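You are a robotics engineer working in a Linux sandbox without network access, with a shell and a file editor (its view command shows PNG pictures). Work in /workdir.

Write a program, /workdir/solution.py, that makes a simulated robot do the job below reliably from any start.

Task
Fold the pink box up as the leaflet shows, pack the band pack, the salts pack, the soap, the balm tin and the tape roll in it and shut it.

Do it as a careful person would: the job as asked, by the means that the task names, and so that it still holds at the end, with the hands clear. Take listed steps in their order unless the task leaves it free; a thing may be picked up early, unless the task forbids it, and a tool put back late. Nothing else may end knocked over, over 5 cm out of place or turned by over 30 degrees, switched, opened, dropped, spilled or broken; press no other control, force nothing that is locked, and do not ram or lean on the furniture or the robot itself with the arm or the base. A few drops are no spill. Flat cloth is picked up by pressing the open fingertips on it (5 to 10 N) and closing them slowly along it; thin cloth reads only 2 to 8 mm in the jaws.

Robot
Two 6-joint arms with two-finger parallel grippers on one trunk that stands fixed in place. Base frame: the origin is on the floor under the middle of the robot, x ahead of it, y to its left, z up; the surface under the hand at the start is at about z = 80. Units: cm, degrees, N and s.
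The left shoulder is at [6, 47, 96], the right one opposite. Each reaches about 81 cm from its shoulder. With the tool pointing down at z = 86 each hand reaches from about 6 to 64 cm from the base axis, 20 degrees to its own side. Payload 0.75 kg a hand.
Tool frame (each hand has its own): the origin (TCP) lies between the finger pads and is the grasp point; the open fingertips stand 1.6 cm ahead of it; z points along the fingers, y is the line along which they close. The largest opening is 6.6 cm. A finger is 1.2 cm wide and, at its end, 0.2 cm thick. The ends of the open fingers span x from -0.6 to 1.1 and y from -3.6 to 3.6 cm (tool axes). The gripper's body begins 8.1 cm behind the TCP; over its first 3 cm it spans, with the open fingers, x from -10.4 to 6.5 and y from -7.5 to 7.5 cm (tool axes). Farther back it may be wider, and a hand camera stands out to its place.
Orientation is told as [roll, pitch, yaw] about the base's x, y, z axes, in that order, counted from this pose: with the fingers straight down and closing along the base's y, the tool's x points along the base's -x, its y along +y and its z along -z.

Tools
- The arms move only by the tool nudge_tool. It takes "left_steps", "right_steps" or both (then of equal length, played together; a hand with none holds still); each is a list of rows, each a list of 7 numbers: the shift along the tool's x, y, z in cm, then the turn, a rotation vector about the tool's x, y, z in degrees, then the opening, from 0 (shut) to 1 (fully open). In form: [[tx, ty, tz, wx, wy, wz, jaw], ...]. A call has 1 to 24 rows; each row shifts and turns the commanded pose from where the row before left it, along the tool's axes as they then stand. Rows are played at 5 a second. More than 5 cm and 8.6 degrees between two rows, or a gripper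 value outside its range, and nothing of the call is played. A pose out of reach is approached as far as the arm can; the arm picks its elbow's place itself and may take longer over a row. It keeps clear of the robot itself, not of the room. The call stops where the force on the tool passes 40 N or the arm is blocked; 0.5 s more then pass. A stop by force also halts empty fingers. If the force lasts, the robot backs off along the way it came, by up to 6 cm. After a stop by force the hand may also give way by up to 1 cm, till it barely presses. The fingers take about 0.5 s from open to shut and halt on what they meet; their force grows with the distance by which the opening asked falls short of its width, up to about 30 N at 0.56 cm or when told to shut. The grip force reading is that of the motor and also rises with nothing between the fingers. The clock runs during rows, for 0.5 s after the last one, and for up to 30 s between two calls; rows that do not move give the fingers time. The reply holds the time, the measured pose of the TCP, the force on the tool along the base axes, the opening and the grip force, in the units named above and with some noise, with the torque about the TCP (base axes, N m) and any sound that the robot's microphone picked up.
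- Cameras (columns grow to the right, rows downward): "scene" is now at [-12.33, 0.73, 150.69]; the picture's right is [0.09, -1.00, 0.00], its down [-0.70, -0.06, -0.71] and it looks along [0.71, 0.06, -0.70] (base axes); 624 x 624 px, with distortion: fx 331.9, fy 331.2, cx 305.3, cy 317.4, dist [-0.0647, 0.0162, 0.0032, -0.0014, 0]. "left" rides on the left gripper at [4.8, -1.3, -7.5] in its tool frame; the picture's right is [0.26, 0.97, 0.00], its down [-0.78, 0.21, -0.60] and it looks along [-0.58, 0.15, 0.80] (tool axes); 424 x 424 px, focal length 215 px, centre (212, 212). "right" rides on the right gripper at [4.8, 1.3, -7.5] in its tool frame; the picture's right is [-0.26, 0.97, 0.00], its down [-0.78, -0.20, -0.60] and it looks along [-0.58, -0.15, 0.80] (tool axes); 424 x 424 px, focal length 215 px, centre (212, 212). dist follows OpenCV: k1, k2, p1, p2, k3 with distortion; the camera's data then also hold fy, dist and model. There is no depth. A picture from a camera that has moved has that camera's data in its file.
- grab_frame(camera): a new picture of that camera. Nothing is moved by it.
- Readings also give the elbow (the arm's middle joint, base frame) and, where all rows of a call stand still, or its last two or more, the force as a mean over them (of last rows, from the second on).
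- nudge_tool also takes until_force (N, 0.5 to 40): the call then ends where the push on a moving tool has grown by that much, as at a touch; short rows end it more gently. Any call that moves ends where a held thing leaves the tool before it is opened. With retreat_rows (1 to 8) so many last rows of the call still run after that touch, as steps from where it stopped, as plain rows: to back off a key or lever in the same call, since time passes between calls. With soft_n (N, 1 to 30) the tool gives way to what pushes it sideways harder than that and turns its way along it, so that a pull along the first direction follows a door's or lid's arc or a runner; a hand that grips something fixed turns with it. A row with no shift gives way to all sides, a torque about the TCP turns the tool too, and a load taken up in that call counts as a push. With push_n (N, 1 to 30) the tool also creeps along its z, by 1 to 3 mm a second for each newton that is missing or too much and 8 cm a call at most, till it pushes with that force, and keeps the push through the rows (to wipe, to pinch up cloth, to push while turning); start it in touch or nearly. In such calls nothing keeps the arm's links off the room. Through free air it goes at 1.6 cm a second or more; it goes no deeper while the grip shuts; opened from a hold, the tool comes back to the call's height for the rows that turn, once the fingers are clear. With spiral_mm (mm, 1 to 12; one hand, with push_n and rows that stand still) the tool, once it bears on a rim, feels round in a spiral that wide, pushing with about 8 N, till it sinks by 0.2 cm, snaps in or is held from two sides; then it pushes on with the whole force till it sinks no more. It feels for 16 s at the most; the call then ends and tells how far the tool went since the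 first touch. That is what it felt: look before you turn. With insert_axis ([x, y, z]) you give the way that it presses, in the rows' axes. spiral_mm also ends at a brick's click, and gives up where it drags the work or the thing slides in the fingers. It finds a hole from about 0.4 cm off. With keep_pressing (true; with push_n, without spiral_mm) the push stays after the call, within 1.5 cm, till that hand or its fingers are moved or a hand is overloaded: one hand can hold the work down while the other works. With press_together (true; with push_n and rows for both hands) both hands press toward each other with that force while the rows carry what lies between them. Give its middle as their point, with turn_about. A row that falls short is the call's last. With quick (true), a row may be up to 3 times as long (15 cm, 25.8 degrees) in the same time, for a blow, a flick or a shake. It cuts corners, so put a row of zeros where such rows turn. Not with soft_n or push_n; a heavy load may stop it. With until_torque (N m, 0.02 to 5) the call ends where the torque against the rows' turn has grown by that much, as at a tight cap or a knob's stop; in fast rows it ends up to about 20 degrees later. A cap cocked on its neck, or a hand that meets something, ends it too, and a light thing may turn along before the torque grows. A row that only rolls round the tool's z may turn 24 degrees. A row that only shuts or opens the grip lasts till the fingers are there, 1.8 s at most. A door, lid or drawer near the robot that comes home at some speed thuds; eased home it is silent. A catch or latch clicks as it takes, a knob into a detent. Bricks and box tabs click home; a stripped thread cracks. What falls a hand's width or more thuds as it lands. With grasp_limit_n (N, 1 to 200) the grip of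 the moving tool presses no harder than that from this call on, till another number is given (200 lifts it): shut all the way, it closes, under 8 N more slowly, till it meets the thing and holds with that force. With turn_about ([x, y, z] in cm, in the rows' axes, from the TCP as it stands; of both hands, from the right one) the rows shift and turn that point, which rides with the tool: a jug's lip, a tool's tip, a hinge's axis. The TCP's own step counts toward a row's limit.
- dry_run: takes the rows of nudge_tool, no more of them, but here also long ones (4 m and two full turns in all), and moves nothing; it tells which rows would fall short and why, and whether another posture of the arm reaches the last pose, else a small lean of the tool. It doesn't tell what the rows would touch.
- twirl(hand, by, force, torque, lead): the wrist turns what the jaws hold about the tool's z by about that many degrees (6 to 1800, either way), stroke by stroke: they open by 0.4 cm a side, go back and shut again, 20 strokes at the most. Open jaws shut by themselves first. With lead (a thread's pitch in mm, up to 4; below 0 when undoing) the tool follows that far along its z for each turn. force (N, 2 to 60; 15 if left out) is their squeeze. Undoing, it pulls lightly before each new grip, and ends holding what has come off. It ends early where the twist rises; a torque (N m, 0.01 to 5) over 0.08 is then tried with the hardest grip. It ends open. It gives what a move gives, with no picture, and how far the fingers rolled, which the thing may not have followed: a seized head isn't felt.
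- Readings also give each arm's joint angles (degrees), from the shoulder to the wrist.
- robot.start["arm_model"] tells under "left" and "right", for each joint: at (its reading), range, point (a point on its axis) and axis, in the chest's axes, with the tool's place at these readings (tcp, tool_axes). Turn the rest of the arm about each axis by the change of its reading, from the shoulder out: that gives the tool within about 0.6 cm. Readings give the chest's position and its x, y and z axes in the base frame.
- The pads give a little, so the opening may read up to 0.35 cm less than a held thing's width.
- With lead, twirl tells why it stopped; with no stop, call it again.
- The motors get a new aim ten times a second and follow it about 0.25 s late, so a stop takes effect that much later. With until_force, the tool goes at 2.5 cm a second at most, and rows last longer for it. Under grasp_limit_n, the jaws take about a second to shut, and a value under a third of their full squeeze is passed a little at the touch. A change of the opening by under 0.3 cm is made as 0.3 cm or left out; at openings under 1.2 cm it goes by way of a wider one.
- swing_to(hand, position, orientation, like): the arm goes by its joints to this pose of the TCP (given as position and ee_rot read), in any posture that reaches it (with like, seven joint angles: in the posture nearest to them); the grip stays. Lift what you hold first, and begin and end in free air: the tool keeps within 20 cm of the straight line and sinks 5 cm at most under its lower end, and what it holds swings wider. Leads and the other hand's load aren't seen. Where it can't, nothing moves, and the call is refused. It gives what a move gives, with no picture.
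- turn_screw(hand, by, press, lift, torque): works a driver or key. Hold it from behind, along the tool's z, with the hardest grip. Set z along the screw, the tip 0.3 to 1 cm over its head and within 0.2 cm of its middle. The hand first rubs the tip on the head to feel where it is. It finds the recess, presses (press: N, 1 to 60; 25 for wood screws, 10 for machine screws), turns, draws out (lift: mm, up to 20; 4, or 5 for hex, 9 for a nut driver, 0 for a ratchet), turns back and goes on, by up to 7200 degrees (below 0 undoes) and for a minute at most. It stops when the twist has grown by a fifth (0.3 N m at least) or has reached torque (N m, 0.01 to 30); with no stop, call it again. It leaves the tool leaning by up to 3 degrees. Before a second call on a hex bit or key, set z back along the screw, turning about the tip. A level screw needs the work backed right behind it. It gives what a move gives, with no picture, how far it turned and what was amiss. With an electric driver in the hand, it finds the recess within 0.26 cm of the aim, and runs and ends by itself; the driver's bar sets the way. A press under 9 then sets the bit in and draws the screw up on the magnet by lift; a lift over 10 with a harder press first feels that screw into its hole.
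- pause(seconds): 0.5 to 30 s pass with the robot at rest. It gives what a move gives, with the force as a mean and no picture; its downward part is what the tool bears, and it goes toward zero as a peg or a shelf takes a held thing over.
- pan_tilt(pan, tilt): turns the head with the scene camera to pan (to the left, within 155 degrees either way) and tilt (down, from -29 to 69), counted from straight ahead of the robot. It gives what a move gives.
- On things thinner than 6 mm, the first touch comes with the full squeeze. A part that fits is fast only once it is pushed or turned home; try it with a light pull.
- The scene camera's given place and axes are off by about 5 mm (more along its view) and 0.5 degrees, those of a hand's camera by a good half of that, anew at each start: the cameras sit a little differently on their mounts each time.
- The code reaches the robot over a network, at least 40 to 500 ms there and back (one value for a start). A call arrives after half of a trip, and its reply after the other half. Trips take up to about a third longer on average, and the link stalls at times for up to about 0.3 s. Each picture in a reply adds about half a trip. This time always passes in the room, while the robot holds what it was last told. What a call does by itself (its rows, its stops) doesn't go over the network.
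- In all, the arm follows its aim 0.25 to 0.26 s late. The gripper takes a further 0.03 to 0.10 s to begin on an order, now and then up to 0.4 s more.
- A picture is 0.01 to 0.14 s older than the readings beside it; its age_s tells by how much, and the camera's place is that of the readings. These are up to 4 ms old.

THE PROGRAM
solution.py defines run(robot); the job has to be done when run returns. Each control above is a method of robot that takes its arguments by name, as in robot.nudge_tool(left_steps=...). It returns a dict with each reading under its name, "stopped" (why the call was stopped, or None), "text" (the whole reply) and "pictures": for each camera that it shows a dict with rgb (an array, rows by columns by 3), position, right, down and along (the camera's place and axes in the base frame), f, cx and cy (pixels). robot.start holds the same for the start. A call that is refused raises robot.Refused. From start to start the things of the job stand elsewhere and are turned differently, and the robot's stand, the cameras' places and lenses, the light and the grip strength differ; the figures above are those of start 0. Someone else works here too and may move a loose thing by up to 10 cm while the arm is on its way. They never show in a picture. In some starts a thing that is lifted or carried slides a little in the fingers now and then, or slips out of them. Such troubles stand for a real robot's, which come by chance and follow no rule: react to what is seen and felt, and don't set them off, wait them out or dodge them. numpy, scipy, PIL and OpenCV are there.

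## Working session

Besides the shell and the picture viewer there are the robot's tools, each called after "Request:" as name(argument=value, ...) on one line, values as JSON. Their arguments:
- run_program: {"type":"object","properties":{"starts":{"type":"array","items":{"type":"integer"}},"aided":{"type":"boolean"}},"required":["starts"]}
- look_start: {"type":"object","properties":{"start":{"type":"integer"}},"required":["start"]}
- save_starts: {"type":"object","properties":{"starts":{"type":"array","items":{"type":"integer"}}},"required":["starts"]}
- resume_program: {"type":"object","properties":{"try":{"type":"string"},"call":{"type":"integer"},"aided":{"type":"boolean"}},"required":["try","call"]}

Start 0 reads:
time_s: 0.0
left_position: [29.21, 20.1, 110.48]
left_ee_rot: [0.5, 0.3, -0.1]
left_force: [0.2, 0.1, 0.3]
left_ft_torque: [-0.02, 0.0, -0.02]
left_grip_width: 6.59
left_finger_force: 0.1
left_joint angles: [49.3, 0.2, 0.0, 81.1, -0.1, 99.2, 49.1]
left_elbow: [10.0, 42.41, 126.01]
right_position: [33.38, -11.81, 105.08]
right_ee_rot: [-0.7, 0.5, 0.0]
right_force: [-0.6, 0.4, 0.4]
right_ft_torque: [0.03, -0.09, 0.02]
right_grip_width: 6.59
right_finger_force: 0.1
right_joint angles: [52.1, 18.1, 0.0, 67.3, 0.0, 95.5, 52.0]
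right_elbow: [15.2, -35.22, 122.71]
chest position: [0.0, 0.02, 96.0]
chest axes: [[1.0, 0.0, 0.0], [0.0, 1.0, 0.0], [0.0, 0.0, 1.0]]
head pan, tilt: [5.0, 44.8]
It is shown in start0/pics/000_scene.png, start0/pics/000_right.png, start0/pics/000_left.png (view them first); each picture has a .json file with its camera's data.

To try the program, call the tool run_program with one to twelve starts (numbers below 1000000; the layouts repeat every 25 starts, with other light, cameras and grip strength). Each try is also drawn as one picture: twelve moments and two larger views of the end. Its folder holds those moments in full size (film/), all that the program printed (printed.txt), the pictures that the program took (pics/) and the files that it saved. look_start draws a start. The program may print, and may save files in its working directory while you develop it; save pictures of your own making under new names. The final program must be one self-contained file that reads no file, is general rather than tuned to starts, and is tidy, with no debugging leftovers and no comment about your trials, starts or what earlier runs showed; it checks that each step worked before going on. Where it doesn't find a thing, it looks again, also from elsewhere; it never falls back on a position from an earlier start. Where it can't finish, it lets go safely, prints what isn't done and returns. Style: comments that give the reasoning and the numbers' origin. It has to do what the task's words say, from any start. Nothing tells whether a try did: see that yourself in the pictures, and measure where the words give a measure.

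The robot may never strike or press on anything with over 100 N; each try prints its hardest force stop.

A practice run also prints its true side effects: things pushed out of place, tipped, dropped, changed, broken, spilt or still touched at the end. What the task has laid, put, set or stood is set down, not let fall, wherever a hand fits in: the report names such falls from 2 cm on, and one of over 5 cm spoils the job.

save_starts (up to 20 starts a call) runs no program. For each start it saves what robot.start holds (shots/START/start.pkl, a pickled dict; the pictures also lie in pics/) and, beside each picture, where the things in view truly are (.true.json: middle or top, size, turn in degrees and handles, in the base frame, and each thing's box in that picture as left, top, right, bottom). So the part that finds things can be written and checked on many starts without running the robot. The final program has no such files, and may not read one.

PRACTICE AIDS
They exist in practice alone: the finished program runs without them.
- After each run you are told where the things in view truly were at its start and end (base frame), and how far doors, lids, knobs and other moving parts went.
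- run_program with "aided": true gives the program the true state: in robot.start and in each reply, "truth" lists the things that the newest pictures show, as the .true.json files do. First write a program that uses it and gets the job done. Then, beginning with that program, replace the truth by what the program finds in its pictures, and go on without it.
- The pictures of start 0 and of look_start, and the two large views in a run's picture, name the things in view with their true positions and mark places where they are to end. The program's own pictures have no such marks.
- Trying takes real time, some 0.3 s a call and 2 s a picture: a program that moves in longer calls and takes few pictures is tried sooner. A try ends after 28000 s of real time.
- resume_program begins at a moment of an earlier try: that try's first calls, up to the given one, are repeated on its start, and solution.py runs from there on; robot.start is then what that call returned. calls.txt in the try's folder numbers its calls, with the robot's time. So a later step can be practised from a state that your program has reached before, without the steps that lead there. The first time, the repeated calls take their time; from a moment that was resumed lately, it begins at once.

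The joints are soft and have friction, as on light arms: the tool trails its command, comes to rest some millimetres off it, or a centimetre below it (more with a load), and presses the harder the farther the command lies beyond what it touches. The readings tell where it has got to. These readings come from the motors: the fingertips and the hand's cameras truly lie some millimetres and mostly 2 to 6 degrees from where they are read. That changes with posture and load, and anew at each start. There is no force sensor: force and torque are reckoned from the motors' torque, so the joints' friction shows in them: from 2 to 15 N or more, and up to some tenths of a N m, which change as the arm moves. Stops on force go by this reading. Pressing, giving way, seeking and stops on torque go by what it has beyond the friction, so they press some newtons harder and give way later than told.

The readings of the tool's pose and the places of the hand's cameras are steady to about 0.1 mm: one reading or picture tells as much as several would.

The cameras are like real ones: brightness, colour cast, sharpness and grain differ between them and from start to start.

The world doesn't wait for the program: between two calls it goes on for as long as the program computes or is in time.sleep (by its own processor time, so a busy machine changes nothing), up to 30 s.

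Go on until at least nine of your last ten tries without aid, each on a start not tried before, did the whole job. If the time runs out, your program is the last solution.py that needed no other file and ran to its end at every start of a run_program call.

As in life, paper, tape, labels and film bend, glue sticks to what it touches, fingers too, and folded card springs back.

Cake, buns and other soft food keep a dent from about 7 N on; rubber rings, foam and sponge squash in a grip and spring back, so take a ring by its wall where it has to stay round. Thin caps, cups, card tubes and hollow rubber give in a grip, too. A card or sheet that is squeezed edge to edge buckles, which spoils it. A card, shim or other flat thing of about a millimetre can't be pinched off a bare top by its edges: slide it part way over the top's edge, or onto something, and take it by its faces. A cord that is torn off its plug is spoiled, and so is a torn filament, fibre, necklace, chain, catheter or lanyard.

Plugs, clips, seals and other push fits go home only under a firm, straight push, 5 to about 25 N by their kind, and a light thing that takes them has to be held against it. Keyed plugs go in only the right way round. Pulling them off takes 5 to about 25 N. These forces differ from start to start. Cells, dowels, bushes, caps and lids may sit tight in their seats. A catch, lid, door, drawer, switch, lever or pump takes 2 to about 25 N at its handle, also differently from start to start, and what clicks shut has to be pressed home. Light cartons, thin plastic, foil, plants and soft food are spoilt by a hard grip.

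```bash
cd /workdir; ls -laR . | head -60; cat start0/pics/*.json; nproc; free -g; python3 -c "import numpy, scipy, cv2, sys; print(numpy.__version__, scipy.__version__, cv2.__version__, sys.version)"
```

```text
.:
total 16
drwxr-xr-x  4 agent agent 4096 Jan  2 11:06 .
drwxr-xr-x 22 root  root  4096 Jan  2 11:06 ..
drwxr-xr-x  2 agent agent 4096 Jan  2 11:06 pics
drwxr-xr-x  3 agent agent 4096 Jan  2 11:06 start0

./pics:
total 8
drwxr-xr-x 2 agent agent 4096 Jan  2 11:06 .
drwxr-xr-x 4 agent agent 4096 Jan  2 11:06 ..

./start0:
total 12
drwxr-xr-x 3 agent agent 4096 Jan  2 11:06 .
drwxr-xr-x 4 agent agent 4096 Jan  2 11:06 ..
drwxr-xr-x 2 agent agent 4096 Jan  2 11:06 pics

./start0/pics:
total 1056
drwxr-xr-x 2 agent agent   4096 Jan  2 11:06 .
drwxr-xr-x 3 agent agent   4096 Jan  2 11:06 ..
-rw-r--r-- 1 agent agent    195 Jan  1  1970 000_left.json
-rw-r--r-- 1 agent agent 308699 Jan  1  1970 000_left.png
-rw-r--r-- 1 agent agent    199 Jan  1  1970 000_right.json
-rw-r--r-- 1 agent agent 291740 Jan  1  1970 000_right.png
-rw-r--r-- 1 agent agent    275 Jan  1  1970 000_scene.json
-rw-r--r-- 1 agent agent 452831 Jan  1  1970 000_scene.png
{"position": [24.44, 18.72, 117.96], "right": [-0.2561, 0.9666, 0.0083], "down": [0.7785, 0.2011, 0.5946], "along": [0.5731, 0.1588, -0.804], "f": 215.0, "cx": 212.0, "cy": 212.0, "age_s": 0.096}{"position": [28.66, -10.48, 112.65], "right": [0.2542, 0.9671, -0.0155], "down": [0.7809, -0.1958, 0.5932], "along": [0.5706, -0.1628, -0.8049], "f": 215.0, "cx": 212.0, "cy": 212.0, "age_s": 0.104}{"position": [-12.33, 0.73, 150.69], "right": [0.0877, -0.9961, 0.0], "down": [-0.7017, -0.0618, -0.7098], "along": [0.7071, 0.0623, -0.7044], "f": 331.9, "cx": 305.3, "cy": 317.4, "fy": 331.2, "dist": [-0.0647, 0.0162, 0.0032, -0.0014, 0], "model":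 "radial", "age_s": 0.108}2
               total        used        free      shared  buff/cache   available
Mem:               3           0           3           0           0           3
Swap:              0           0           0
2.3.5 1.16.1 4.12.0 3.13.15 (main, Aug  5 2026, 12:25:43) [GCC 15.3.0]
```

View /workdir/start0/pics/000_scene.png

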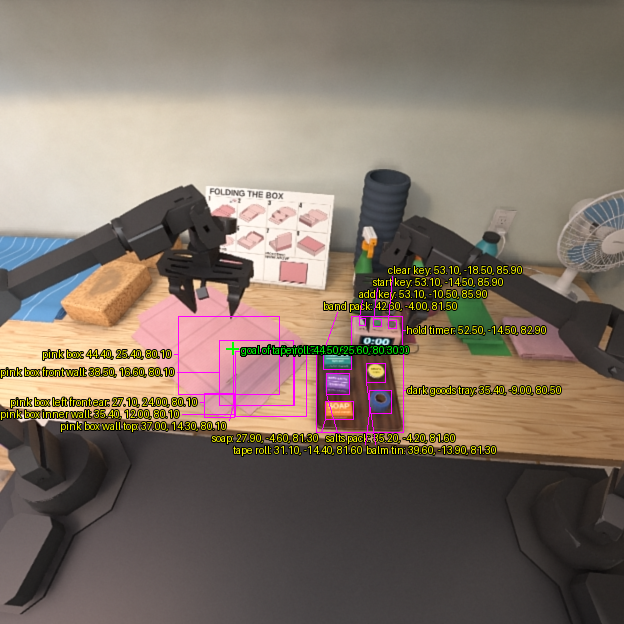

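View /workdir/start0/pics/000_right.png

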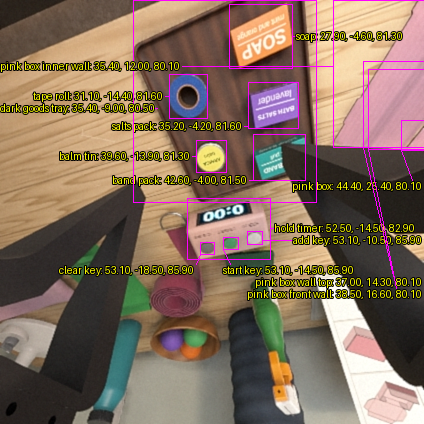

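View /workdir/start0/pics/000_left.png

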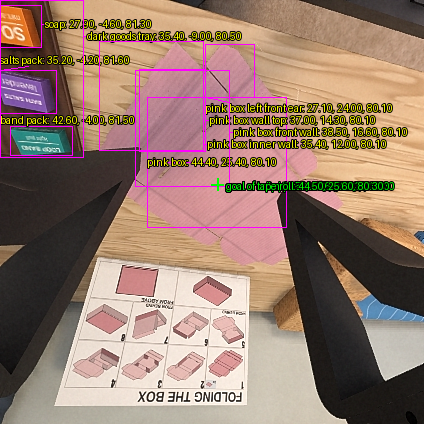

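Request:
save_starts(starts=[0,1,2,3,4,5,6,7,8,9,10,11])

```text
shots/0: start.pkl, pics/000_scene.true.json, pics/000_right.true.json, pics/000_left.true.json
shots/1: start.pkl, pics/000_scene.true.json, pics/000_right.true.json, pics/000_left.true.json
shots/2: start.pkl, pics/000_scene.true.json, pics/000_right.true.json, pics/000_left.true.json
shots/3: start.pkl, pics/000_scene.true.json, pics/000_right.true.json, pics/000_left.true.json
shots/4: start.pkl, pics/000_scene.true.json, pics/000_right.true.json, pics/000_left.true.json
shots/5: start.pkl, pics/000_scene.true.json, pics/000_right.true.json, pics/000_left.true.json
shots/6: start.pkl, pics/000_scene.true.json, pics/000_right.true.json, pics/000_left.true.json
shots/7: start.pkl, pics/000_scene.true.json, pics/000_right.true.json, pics/000_left.true.json
shots/8: start.pkl, pics/000_scene.true.json, pics/000_right.true.json, pics/000_left.true.json
shots/9: start.pkl, pics/000_scene.true.json, pics/000_right.true.json, pics/000_left.true.json
shots/10: start.pkl, pics/000_scene.true.json, pics/000_right.true.json, pics/000_left.true.json
shots/11: start.pkl, pics/000_scene.true.json, pics/000_right.true.json, pics/000_left.true.json
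```

```bash
cd /workdir; ls shots/0 shots/0/pics; cat shots/0/pics/000_scene.true.json; echo; cat shots/0/pics/000_left.true.json; echo; python3 -c "
import pickle
s=pickle.load(open('shots/0/start.pkl','rb'))
for k,v in s.items():
    if k!='pictures': print(k, repr(v))
for k,v in s['pictures'].items(): print(k, {a:(b if a!='rgb' else b.shape) for a,b in v.items()})
"
```

```text
shots/0:
pics
start.pkl

shots/0/pics:
000_left.json
000_left.png
000_left.true.json
000_right.json
000_right.png
000_right.true.json
000_scene.json
000_scene.png
000_scene.true.json
{"time_s": 0.0, "things": [{"name": "pink box", "centre": [44.4, 25.4, 80.1], "size": [22.3, 16.3, 0.3], "yaw": -34.0, "tilt": 0, "foot_top_z": [80.0, 80.3], "box": [178, 316, 279, 394]}, {"name": "band pack", "centre": [42.6, -4.0, 81.5], "size": [7.0, 4.0, 2.2], "yaw": -84.0, "tilt": 0, "foot_top_z": [80.4, 82.6], "box": [323, 352, 351, 369]}, {"name": "pink box inside", "top": [44.5, 25.6, 80.3], "size": [19.6, 12.6], "yaw": -34.0}, {"name": "salts pack", "centre": [35.2, -4.2, 81.6], "size": [5.6, 4.0, 2.4], "yaw": -91.0, "tilt": 0, "foot_top_z": [80.4, 82.8], "box": [326, 373, 349, 394]}, {"name": "soap", "centre": [27.9, -4.6, 81.3], "size": [6.2, 3.6, 1.9], "yaw": -85.0, "tilt": 0, "foot_top_z": [80.4, 82.3], "box": [325, 401, 353, 419]}, {"name": "balm tin", "centre": [39.6, -13.9, 81.3], "size": [4.4, 4.4, 1.9], "yaw": -87.0, "tilt": 0, "foot_top_z": [80.4, 82.3], "box": [366, 363, 385, 382]}, {"name": "tape roll", "centre": [31.1, -14.4, 81.6], "size": [4.7, 4.5, 2.5], "yaw": -87.0, "tilt": 0, "foot_top_z": [80.4, 82.9], "box": [369, 390, 391, 413]}, {"name": "dark goods tray", "centre": [35.4, -9.0, 80.5], "size": [20.0, 23.0, 1.0], "yaw": -87.0, "tilt": 0, "foot_top_z": [80.0, 81.0], "box": [316, 349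, 403, 432]}, {"name": "add key", "centre": [53.1, -10.5, 85.9], "moves": "slides", "axis": [0.0, 0.0, -1.0], "now": -0.0, "shut_open": [0.0, 0.2], "box": [359, 318, 365, 325]}, {"name": "start key", "centre": [53.1, -14.5, 85.9], "moves": "slides", "axis": [0.0, 0.0, -1.0], "now": -0.0, "shut_open": [0.0, 0.2], "box": [373, 319, 381, 326]}, {"name": "clear key", "centre": [53.1, -18.5, 85.9], "moves": "slides", "axis": [0.0, 0.0, -1.0], "now": -0.0, "shut_open": [0.0, 0.2], "box": [388, 320, 396, 328]}, {"name": "hold timer", "centre": [52.5, -14.5, 82.9], "size": [13.0, 7.0, 5.8], "yaw": -90.0, "tilt": 0, "foot_top_z": [80.0, 85.8], "box": [351, 316, 402, 348]}, {"name": "pink box left front ear", "centre": [27.1, 24.0, 80.1], "handles": [[26.7, 21.6, 80.1]], "moves": "turns", "axis": [-0.83, 0.55, 0.0], "pivot": [28.7, 26.5, 80.1], "now": -0.0, "shut_open": [90.0, 0.0], "box": [204, 393, 234, 417]}, {"name": "pink box wall top", "centre": [37.0, 14.3, 80.1], "moves": "turns", "axis": [-0.83, 0.55, 0.0], "pivot": [37.2, 14.6, 80.1], "now": -0.0, "shut_open": [90.0, 0.0], "box": [233, 349, 294, 405]}, {"name": "pink box front wall", "centre": [38.5, 16.6, 80.1], "moves": "turns", "axis": [-0.83, 0.55, 0.0], "pivot": [39.9, 18.6, 80.1], "now": -0.0, "shut_open": [90.0, 0.0], "box": [219, 340, 293, 405]}, {"name": "pink box inner wall", "centre": [35.4, 12.0, 80.1], "handles": [[34.5, 10.6, 80.1]], "moves": "turns", "axis": [-0.83, 0.55, 0.0], "pivot": [36.8, 14.0, 80.1], "now": -0.0, "shut_open": [90.0, 0.0], "box": [235, 351, 306, 416]}]}
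{"time_s": 0.0, "things": [{"name": "pink box", "centre": [44.4, 25.4, 80.1], "size": [22.3, 16.3, 0.3], "yaw": -34.0, "tilt": 0, "foot_top_z": [80.0, 80.3], "box": [147, 97, 286, 227]}, {"name": "band pack", "centre": [42.6, -4.0, 81.5], "size": [7.0, 4.0, 2.2], "yaw": -84.0, "tilt": 0, "foot_top_z": [80.4, 82.6], "box": [10, 126, 72, 155]}, {"name": "pink box inside", "top": [44.5, 25.6, 80.3], "size": [19.6, 12.6], "yaw": -34.0}, {"name": "salts pack", "centre": [35.2, -4.2, 81.6], "size": [5.6, 4.0, 2.4], "yaw": -91.0, "tilt": 0, "foot_top_z": [80.4, 82.8], "box": [0, 70, 56, 113]}, {"name": "soap", "centre": [27.9, -4.6, 81.3], "size": [6.2, 3.6, 1.9], "yaw": -85.0, "tilt": 0, "foot_top_z": [80.4, 82.3], "box": [0, 5, 41, 47]}, {"name": "balm tin", "centre": [39.6, -13.9, 81.3], "size": [4.4, 4.4, 1.9], "yaw": -87.0, "tilt": 0, "foot_top_z": [80.4, 82.3]}, {"name": "tape roll", "centre": [31.1, -14.4, 81.6], "size": [4.7, 4.5, 2.5], "yaw": -87.0, "tilt": 0, "foot_top_z": [80.4, 82.9]}, {"name": "dark goods tray", "centre": [35.4, -9.0, 80.5], "size": [20.0, 23.0, 1.0], "yaw": -87.0, "tilt": 0, "foot_top_z": [80.0, 81.0], "box": [0, 0, 83, 157]}, {"name": "add key", "centre": [53.1, -10.5, 85.9], "moves": "slides", "axis": [0.0, 0.0, -1.0], "now": -0.0, "shut_open": [0.0, 0.2]}, {"name": "start key", "centre": [53.1, -14.5, 85.9], "moves": "slides", "axis": [0.0, 0.0, -1.0], "now": -0.0, "shut_open": [0.0, 0.2]}, {"name": "clear key", "centre": [53.1, -18.5, 85.9], "moves": "slides", "axis": [0.0, 0.0, -1.0], "now": -0.0, "shut_open": [0.0, 0.2]}, {"name": "hold timer", "centre": [52.5, -14.5, 82.9], "size": [13.0, 7.0, 5.8], "yaw": -90.0, "tilt": 0, "foot_top_z": [80.0, 85.8]}, {"name": "pink box left front ear", "centre": [27.1, 24.0, 80.1], "handles": [[26.7, 21.6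, 80.1]], "moves": "turns", "axis": [-0.83, 0.55, 0.0], "pivot": [28.7, 26.5, 80.1], "now": -0.0, "shut_open": [90.0, 0.0], "box": [205, 44, 254, 97]}, {"name": "pink box wall top", "centre": [37.0, 14.3, 80.1], "moves": "turns", "axis": [-0.83, 0.55, 0.0], "pivot": [37.2, 14.6, 80.1], "now": -0.0, "shut_open": [90.0, 0.0], "box": [139, 69, 205, 151]}, {"name": "pink box front wall", "centre": [38.5, 16.6, 80.1], "moves": "turns", "axis": [-0.83, 0.55, 0.0], "pivot": [39.9, 18.6, 80.1], "now": -0.0, "shut_open": [90.0, 0.0], "box": [135, 70, 229, 186]}, {"name": "pink box inner wall", "centre": [35.4, 12.0, 80.1], "handles": [[34.5, 10.6, 80.1]], "moves": "turns", "axis": [-0.83, 0.55, 0.0], "pivot": [36.8, 14.0, 80.1], "now": -0.0, "shut_open": [90.0, 0.0], "box": [99, 41, 203, 150]}]}
stopped None
text 'time_s: 0.0\nleft_position: [29.21, 20.1, 110.48]\nleft_ee_rot: [0.5, 0.3, -0.1]\nleft_force: [0.2, 0.1, 0.3]\nleft_ft_torque: [-0.02, 0.0, -0.02]\nleft_grip_width: 6.59\nleft_finger_force: 0.1\nleft_joint angles: [49.3, 0.2, 0.0, 81.1, -0.1, 99.2, 49.1]\nleft_elbow: [10.0, 42.41, 126.01]\nright_position: [33.38, -11.81, 105.08]\nright_ee_rot: [-0.7, 0.5, 0.0]\nright_force: [-0.6, 0.4, 0.4]\nright_ft_torque: [0.03, -0.09, 0.02]\nright_grip_width: 6.59\nright_finger_force: 0.1\nright_joint angles: [52.1, 18.1, 0.0, 67.3, 0.0, 95.5, 52.0]\nright_elbow: [15.2, -35.22, 122.71]\nchest position: [0.0, 0.02, 96.0]\nchest axes: [[1.0, 0.0, 0.0], [0.0, 1.0, 0.0], [0.0, 0.0, 1.0]]\nhead pan, tilt: [5.0, 44.8]'
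time_s 0.0
left_position [29.21, 20.1, 110.48]
left_ee_rot [0.5, 0.3, -0.1]
left_force [0.2, 0.1, 0.3]
left_ft_torque [-0.02, 0.0, -0.02]
left_grip_width 6.59
left_finger_force 0.1
left_joint angles [49.3, 0.2, 0.0, 81.1, -0.1, 99.2, 49.1]
left_elbow [10.0, 42.41, 126.01]
right_position [33.38, -11.81, 105.08]
right_ee_rot [-0.7, 0.5, 0.0]
right_force [-0.6, 0.4, 0.4]
right_ft_torque [0.03, -0.09, 0.02]
right_grip_width 6.59
right_finger_force 0.1
right_joint angles [52.1, 18.1, 0.0, 67.3, 0.0, 95.5, 52.0]
right_elbow [15.2, -35.22, 122.71]
chest position [0.0, 0.02, 96.0]
chest axes [[1.0, 0.0, 0.0], [0.0, 1.0, 0.0], [0.0, 0.0, 1.0]]
head pan, tilt [5.0, 44.8]
arm_model {'left': {'at': [49.27, 0.24, 0.0, 81.14, -0.07, 99.23, 49.14], 'range': [[-175.0, 175.0], [-104.0, 70.0], [0.0, 0.0], [2.0, 178.0], [-175.0, 175.0], [-105.0, 126.0], [-175.0, 175.0]], 'point': [[6.0, 47.0, -4.81], [6.0, 47.0, 0.0], [6.0, 47.0, 0.0], [9.97, 42.39, 29.97], [22.87, 27.41, 32.97], [29.32, 19.91, 34.47], [29.26, 20.01, 24.0]], 'axis': [[0.0, 0.0, -1.0], [0.7578, 0.6525, 0.0], [0.0, 0.0, 0.0], [0.7578, 0.6525, 0.0], [-0.6452, 0.7492, -0.1498], [0.7576, 0.6527, 0.0012], [0.006, -0.0088, 0.9999]], 'slides': [False, False, False, False, False, False, False], 'tcp': [29.21, 20.09, 14.5], 'tool_axes': [[-1.0, 0.0011, 0.0052], [0.0012, 1.0, 0.0088], [-0.0052, 0.0088, -0.9999]]}, 'right': {'at': [52.13, 18.1, 0.0, 67.32, -0.01, 95.48, 52.04], 'range': [[-175.0, 175.0], [-104.0, 70.0], [0.0, 0.0], [2.0, 178.0], [-175.0, 175.0], [-105.0, 126.0], [-175.0, 175.0]], 'point': [[6.0, -47.0, -4.8], [6.0, -47.0, 0.0], [6.0, -47.0, 0.0], [15.2, -35.17, 26.66], [27.44, -19.44, 28.26], [33.56, -11.57, 29.06], [33.46, -11.7, 18.59]], 'axis': [[0.0, 0.0, 1.0], [-0.7894, 0.6139, 0.0], [0.0, 0.0, 0.0], [-0.7894, 0.6139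, 0.0], [0.612, 0.7869, 0.0798], [-0.7894, 0.6139, -0.0001], [-0.0096, -0.0125, -0.9999]], 'slides': [False, False, False, False, False, False, False], 'tcp': [33.37, -11.82, 9.09], 'tool_axes': [[-1.0, -0.0006, 0.0088], [-0.0007, 0.9999, -0.0125], [-0.0088, -0.0125, -0.9999]]}}
scene {'position': array([-12.33,   0.73, 150.69]), 'right': array([ 0.0877, -0.9961,  0.    ]), 'down': array([-0.7017, -0.0618, -0.7098]), 'along': array([ 0.7071,  0.0623, -0.7044]), 'f': 331.9, 'cx': 305.3, 'cy': 317.4, 'fy': 331.2, 'dist': array([-0.0647,  0.0162,  0.0032, -0.0014,  0.    ]), 'model': 'radial', 'age_s': 0.108, 'rgb': (624, 624, 3)}
right {'position': array([ 28.66, -10.48, 112.65]), 'right': array([ 0.2542,  0.9671, -0.0155]), 'down': array([ 0.7809, -0.1958,  0.5932]), 'along': array([ 0.5706, -0.1628, -0.8049]), 'f': 215.0, 'cx': 212.0, 'cy': 212.0, 'age_s': 0.104, 'rgb': (424, 424, 3)}
left {'position': array([ 24.44,  18.72, 117.96]), 'right': array([-0.2561,  0.9666,  0.0083]), 'down': array([0.7785, 0.2011, 0.5946]), 'along': array([ 0.5731,  0.1588, -0.804 ]), 'f': 215.0, 'cx': 212.0, 'cy': 212.0, 'age_s': 0.096, 'rgb': (424, 424, 3)}
```

```bash
cd /workdir; mkdir -p v; python3 -c "
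import cv2, numpy as np
ims=[cv2.imread(f'shots/{i}/pics/000_scene.png') for i in range(12)]
for k in range(3):
    a=ims[4*k:4*k+4]
    cv2.imwrite(f'v/sc{k}.png',np.vstack([np.hstack(a[:2]),np.hstack(a[2:])]))
im=cv2.imread('shots/0/pics/000_left.png')
c=im[250:415,45:260]
c=cv2.rotate(c,cv2.ROTATE_180)
cv2.imwrite('v/leaf.png',cv2.resize(c,None,fx=5,fy=5,interpolation=cv2.INTER_CUBIC))
"
```

```text
(no output)
```

View /workdir/v/leaf.png

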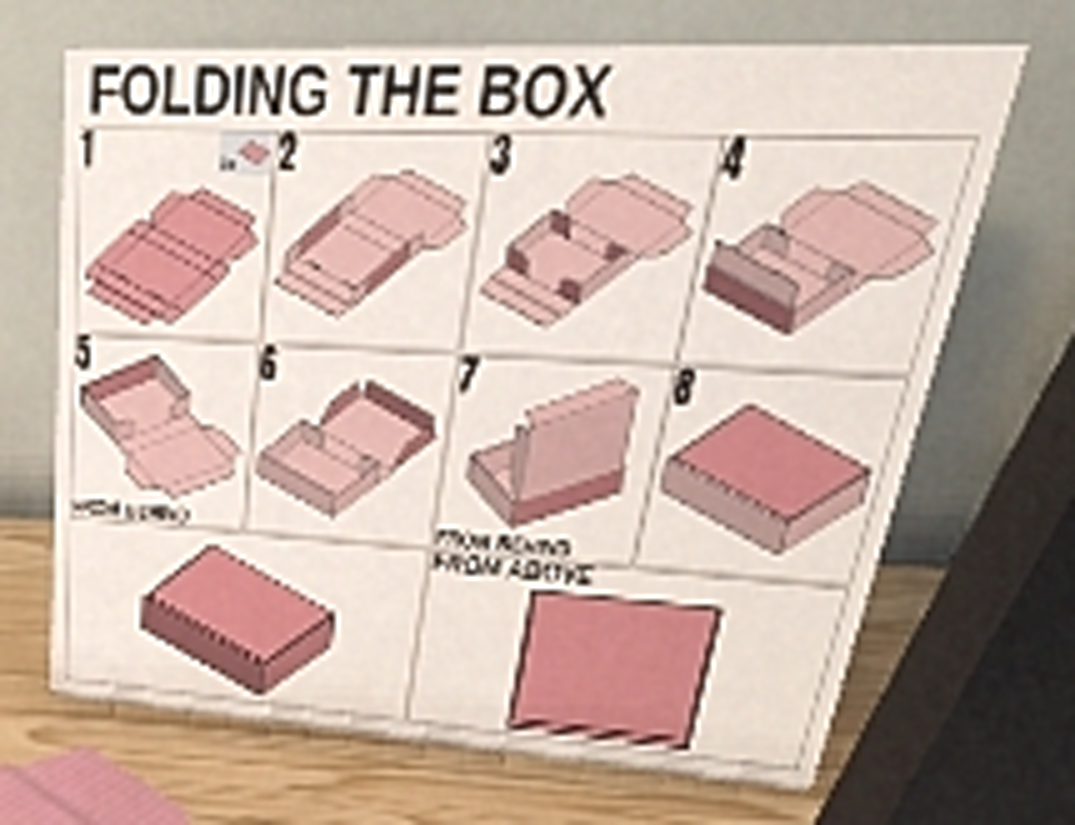

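View /workdir/v/sc0.png

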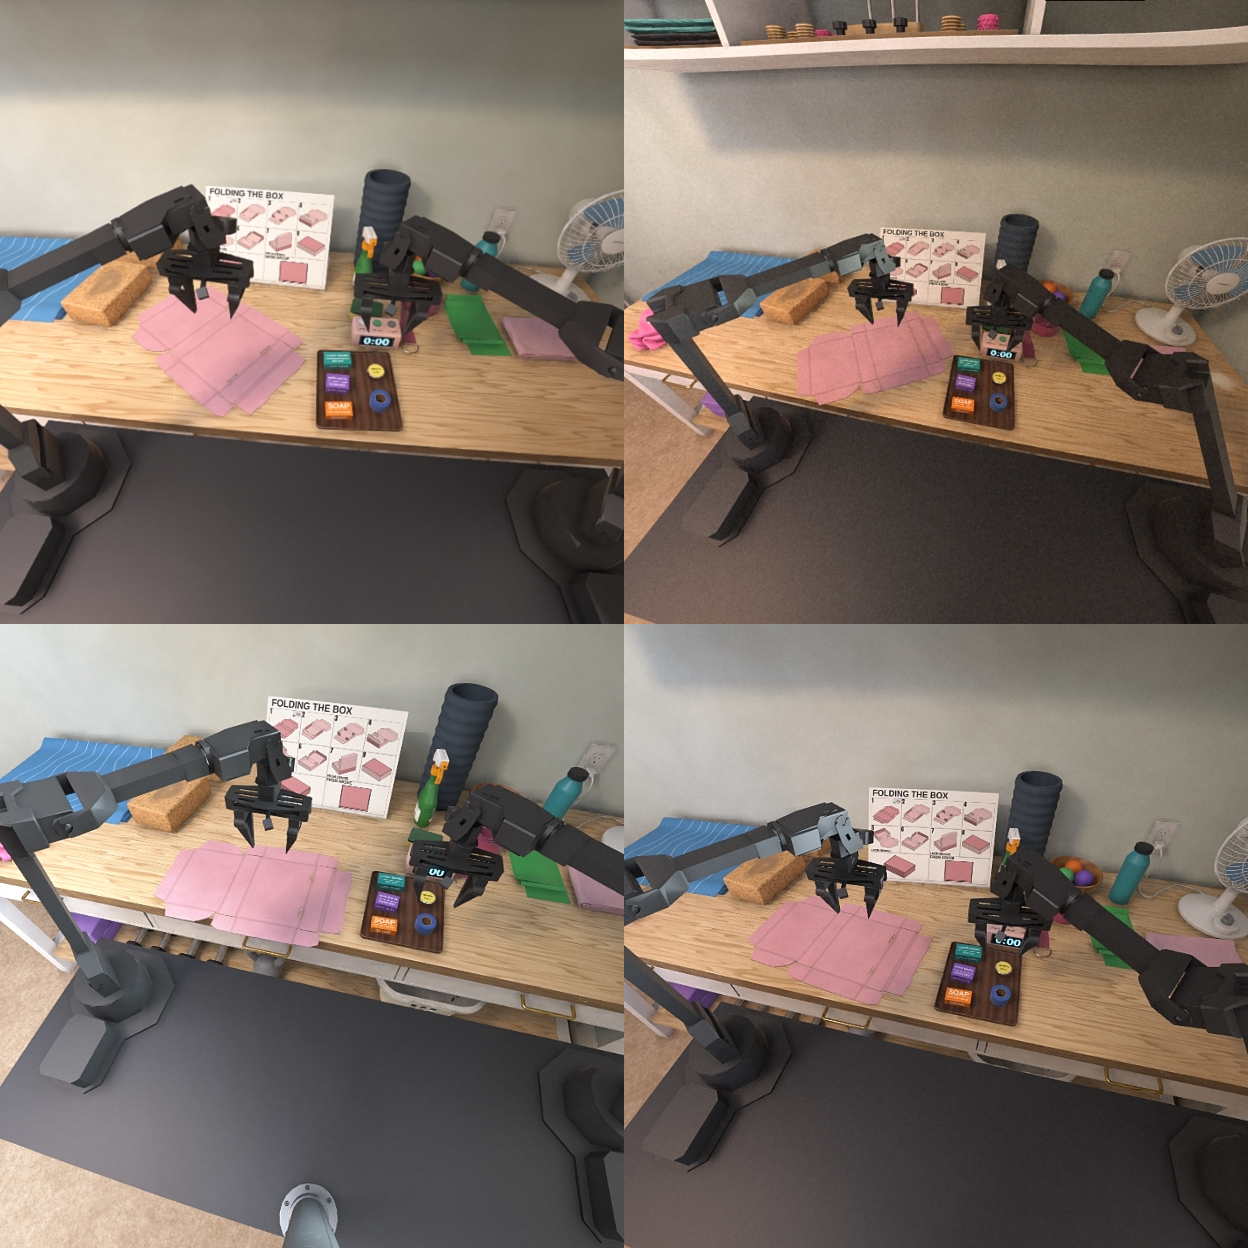

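View /workdir/v/sc1.png

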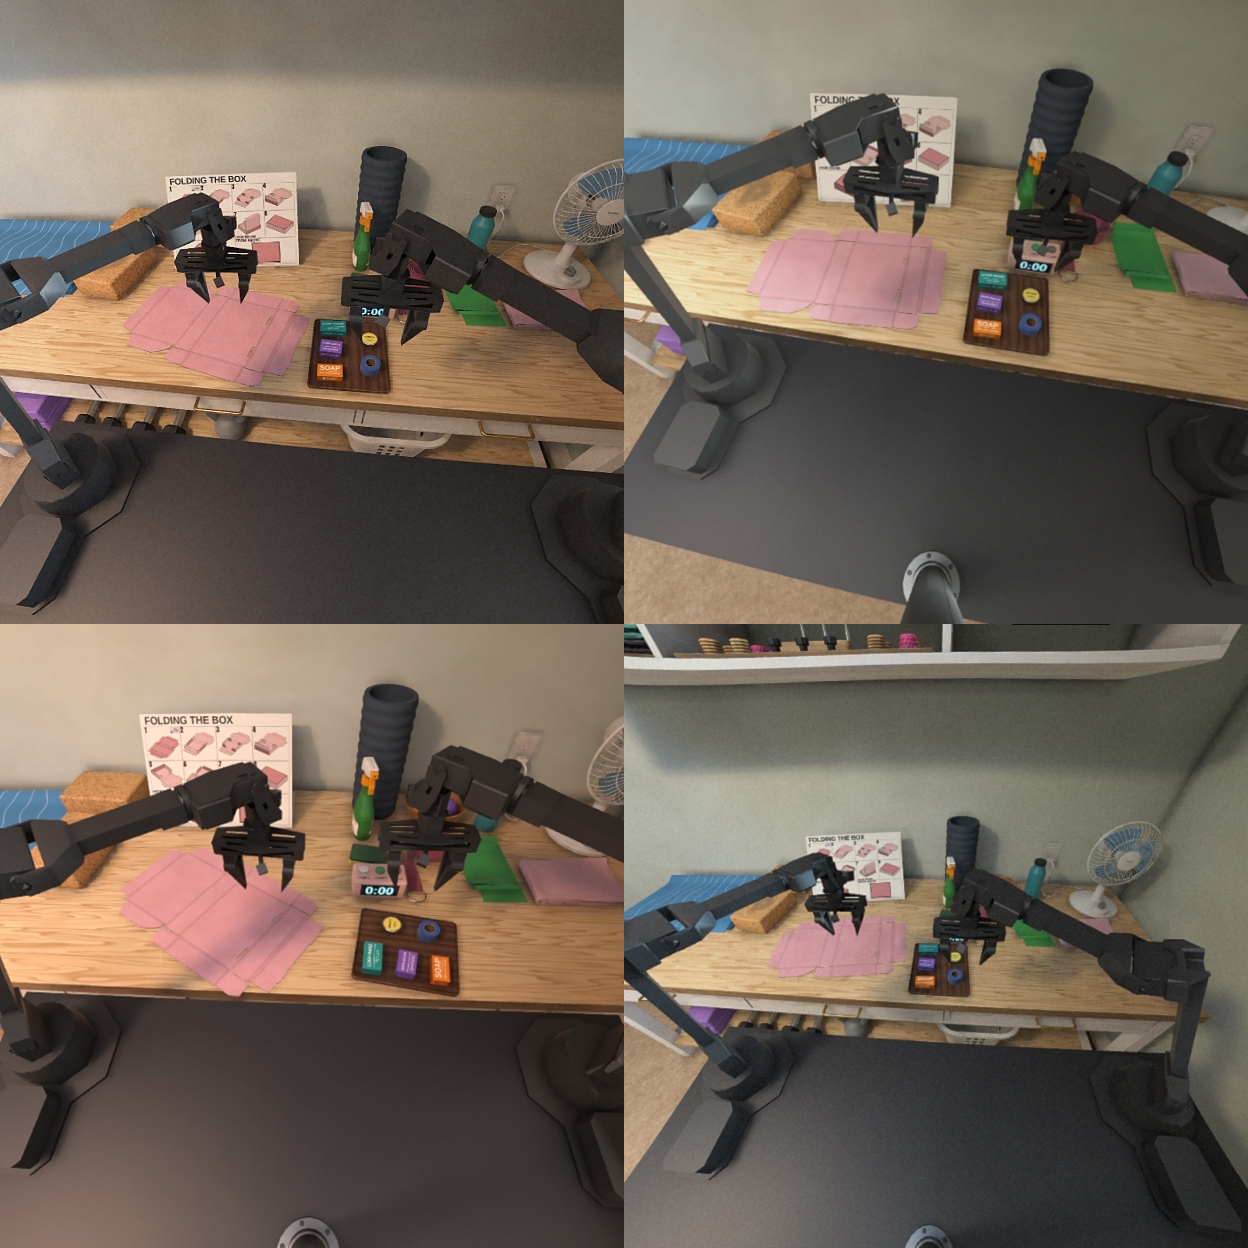

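Request:
save_starts(starts=[12,13,14,15,16,17,18,19,20,21,22,23,24])

```text
shots/12: start.pkl, pics/000_scene.true.json, pics/000_right.true.json, pics/000_left.true.json
shots/13: start.pkl, pics/000_scene.true.json, pics/000_right.true.json, pics/000_left.true.json
shots/14: start.pkl, pics/000_scene.true.json, pics/000_right.true.json, pics/000_left.true.json
shots/15: start.pkl, pics/000_scene.true.json, pics/000_right.true.json, pics/000_left.true.json
shots/16: start.pkl, pics/000_scene.true.json, pics/000_right.true.json, pics/000_left.true.json
shots/17: start.pkl, pics/000_scene.true.json, pics/000_right.true.json, pics/000_left.true.json
shots/18: start.pkl, pics/000_scene.true.json, pics/000_right.true.json, pics/000_left.true.json
shots/19: start.pkl, pics/000_scene.true.json, pics/000_right.true.json, pics/000_left.true.json
shots/20: start.pkl, pics/000_scene.true.json, pics/000_right.true.json, pics/000_left.true.json
shots/21: start.pkl, pics/000_scene.true.json, pics/000_right.true.json, pics/000_left.true.json
shots/22: start.pkl, pics/000_scene.true.json, pics/000_right.true.json, pics/000_left.true.json
shots/23: start.pkl, pics/000_scene.true.json, pics/000_right.true.json, pics/000_left.true.json
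shots/24: start.pkl, pics/000_scene.true.json, pics/000_right.true.json, pics/000_left.true.json
```

```bash
cd /workdir; python3 -c "
import json,pickle
for i in range(25):
    t={d['name']:d for d in json.load(open(f'shots/{i}/pics/000_scene.true.json'))['things']}
    s=pickle.load(open(f'shots/{i}/start.pkl','rb'))
    b=t['pink box']; tr=t['dark goods tray']; ti=t.get('hold timer',{})
    print(i,b['centre'],b['size'],b['yaw'],t['pink box inside']['size'],'tray',tr['centre'],tr['yaw'],'timer',ti.get('centre'),'cam',s['pictures']['scene']['position'],s['pictures']['scene']['f'],s['chest position'],s['head pan, tilt'])
print(set(d['name'] for i in range(25) for c in ('scene','left','right') for d in json.load(open(f'shots/{i}/pics/000_{c}.true.json'))['things']))
for i in range(25):
    t={d['name']:d for d in json.load(open(f'shots/{i}/pics/000_scene.true.json'))['things']}
    print(i,[(t[n]['centre'][:2],t[n]['size'],t[n]['yaw']) for n in ('band pack','salts pack','soap','balm tin','tape roll') if n in t])
"
```

```text
0 [44.4, 25.4, 80.1] [22.3, 16.3, 0.3] -34.0 [19.6, 12.6] tray [35.4, -9.0, 80.5] -87.0 timer [52.5, -14.5, 82.9] cam [-12.33   0.73 150.69] 331.9 [0.0, 0.02, 96.0] [5.0, 44.8]
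1 [46.9, 27.0, 80.1] [22.3, 16.3, 0.3] 32.0 [19.6, 12.6] tray [36.0, -4.0, 80.5] -90.0 timer [52.5, -9.5, 82.9] cam [-12.25   1.77 151.11] 268.6 [-0.0, 0.01, 96.02] [11.9, 41.9]
2 [44.6, 24.4, 80.1] [22.3, 16.3, 0.3] 1.0 [19.6, 12.6] tray [46.0, -9.0, 80.5] -90.0 timer None cam [-13.66   1.76 149.09] 344.9 [-0.01, 0.02, 96.01] [14.0, 56.4]
3 [44.5, 36.3, 80.1] [22.3, 16.3, 0.3] -7.0 [19.6, 12.6] tray [41.0, 1.0, 80.5] -90.0 timer None cam [-12.66   1.93 150.46] 334.6 [0.0, -0.01, 96.01] [13.5, 46.4]
4 [51.1, 28.3, 80.1] [22.3, 16.3, 0.3] -13.0 [19.6, 12.6] tray [45.4, -3.4, 80.5] -90.0 timer None cam [-12.34   0.89 150.68] 345.8 [-0.01, 0.0, 96.01] [6.1, 44.8]
5 [41.3, 26.7, 80.1] [22.3, 16.3, 0.3] 3.0 [19.6, 12.6] tray [36.0, -9.0, 80.5] -90.0 timer [52.5, -14.5, 82.9] cam [-13.64   1.26 148.99] 340.1 [-0.01, 0.02, 96.01] [10.2, 57.2]
6 [40.3, 20.1, 80.1] [22.3, 16.3, 0.3] -32.0 [19.6, 12.6] tray [33.5, -19.9, 80.5] -9.0 timer None cam [-13.28   0.34 149.28] 360.1 [-0.01, 0.01, 95.98] [2.6, 54.9]
7 [56.6, 33.2, 80.1] [22.3, 16.3, 0.3] 8.0 [19.6, 12.6] tray [46.0, 1.0, 80.5] -90.0 timer None cam [-12.3    0.53 150.72] 257.2 [-0.0, -0.0, 96.01] [3.6, 44.6]
8 [45.3, 22.3, 80.1] [22.3, 16.3, 0.3] 6.0 [19.6, 12.6] tray [35.3, -11.1, 80.5] 176.0 timer None cam [-13.98   1.57 148.71] 323.6 [0.0, -0.01, 95.99] [13.2, 59.5]
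9 [45.3, 28.3, 80.1] [22.3, 16.3, 0.3] 7.0 [19.6, 12.6] tray [34.1, -5.6, 80.5] -1.0 timer [52.5, -4.5, 82.9] cam [-12.61   2.   150.56] 346.8 [0.01, 0.01, 96.01] [13.9, 45.6]
10 [48.8, 10.9, 80.1] [22.3, 16.3, 0.3] -8.0 [19.6, 12.6] tray [39.6, -20.9, 80.5] -90.0 timer None cam [-12.81  -1.6  150.12] 335.1 [-0.0, 0.01, 96.01] [-11.5, 48.7]
11 [42.4, 19.7, 80.1] [22.3, 16.3, 0.3] 20.0 [19.6, 12.6] tray [36.0, -14.0, 80.5] -90.0 timer [52.5, -19.5, 82.9] cam [-14.03  -0.45 148.49] 305.3 [0.02, 0.0, 96.01] [-3.9, 61.3]
12 [37.5, 15.6, 80.1] [22.3, 16.3, 0.3] -12.0 [19.6, 12.6] tray [35.8, -19.6, 80.5] -91.0 timer None cam [-12.9    0.74 149.81] 332.5 [-0.0, 0.0, 96.02] [5.4, 51.0]
13 [41.4, 32.0, 80.1] [22.3, 16.3, 0.3] 8.0 [19.6, 12.6] tray [41.0, -4.0, 80.5] -90.0 timer [57.5, -9.5, 82.9] cam [-13.07   2.27 149.98] 344.1 [-0.01, 0.0, 96.02] [16.5, 49.7]
14 [48.3, 23.1, 80.1] [22.3, 16.3, 0.3] -30.0 [19.6, 12.6] tray [44.7, -10.3, 80.5] -90.0 timer None cam [-12.34   1.87 150.99] 257.7 [0.02, 0.0, 95.99] [12.6, 42.7]
15 [45.1, 36.5, 80.1] [22.3, 16.3, 0.3] -1.0 [19.6, 12.6] tray [44.8, 1.2, 80.5] -88.0 timer None cam [-13.75   0.89 148.83] 271.0 [0.01, 0.0, 95.99] [7.4, 58.5]
16 [49.6, 24.3, 80.1] [22.3, 16.3, 0.3] -3.0 [19.6, 12.6] tray [41.0, -9.0, 80.5] -90.0 timer [57.5, -14.5, 82.9] cam [-12.44   0.82 150.52] 352.5 [0.0, -0.01, 95.99] [5.7, 45.9]
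17 [43.5, 21.1, 80.1] [22.3, 16.3, 0.3] 21.0 [19.6, 12.6] tray [40.3, -13.5, 80.5] -92.0 timer None cam [-1.2990e+01  8.0000e-02  1.4964e+02] 325.4 [0.01, -0.01, 96.0] [0.6, 52.3]
18 [45.0, 18.4, 80.1] [22.3, 16.3, 0.3] 6.0 [19.6, 12.6] tray [39.7, -19.7, 80.5] 7.0 timer None cam [-13.08  -0.   149.52] 329.1 [-0.0, -0.01, 96.0] [0.0, 53.1]
19 [45.1, 25.2, 80.1] [22.3, 16.3, 0.3] 14.0 [19.6, 12.6] tray [36.0, -9.0, 80.5] -90.0 timer [52.5, -14.5, 82.9] cam [-13.36   1.2  149.31] 356.5 [-0.0, -0.01, 96.0] [9.3, 54.7]Traceback (most recent call last):
  File "<string>", line 6, in <module>
    b=t['pink box']; tr=t['dark goods tray']; ti=t.get('hold timer',{})
                        ~^^^^^^^^^^^^^^^^^^^
KeyError: 'dark goods tray'
```

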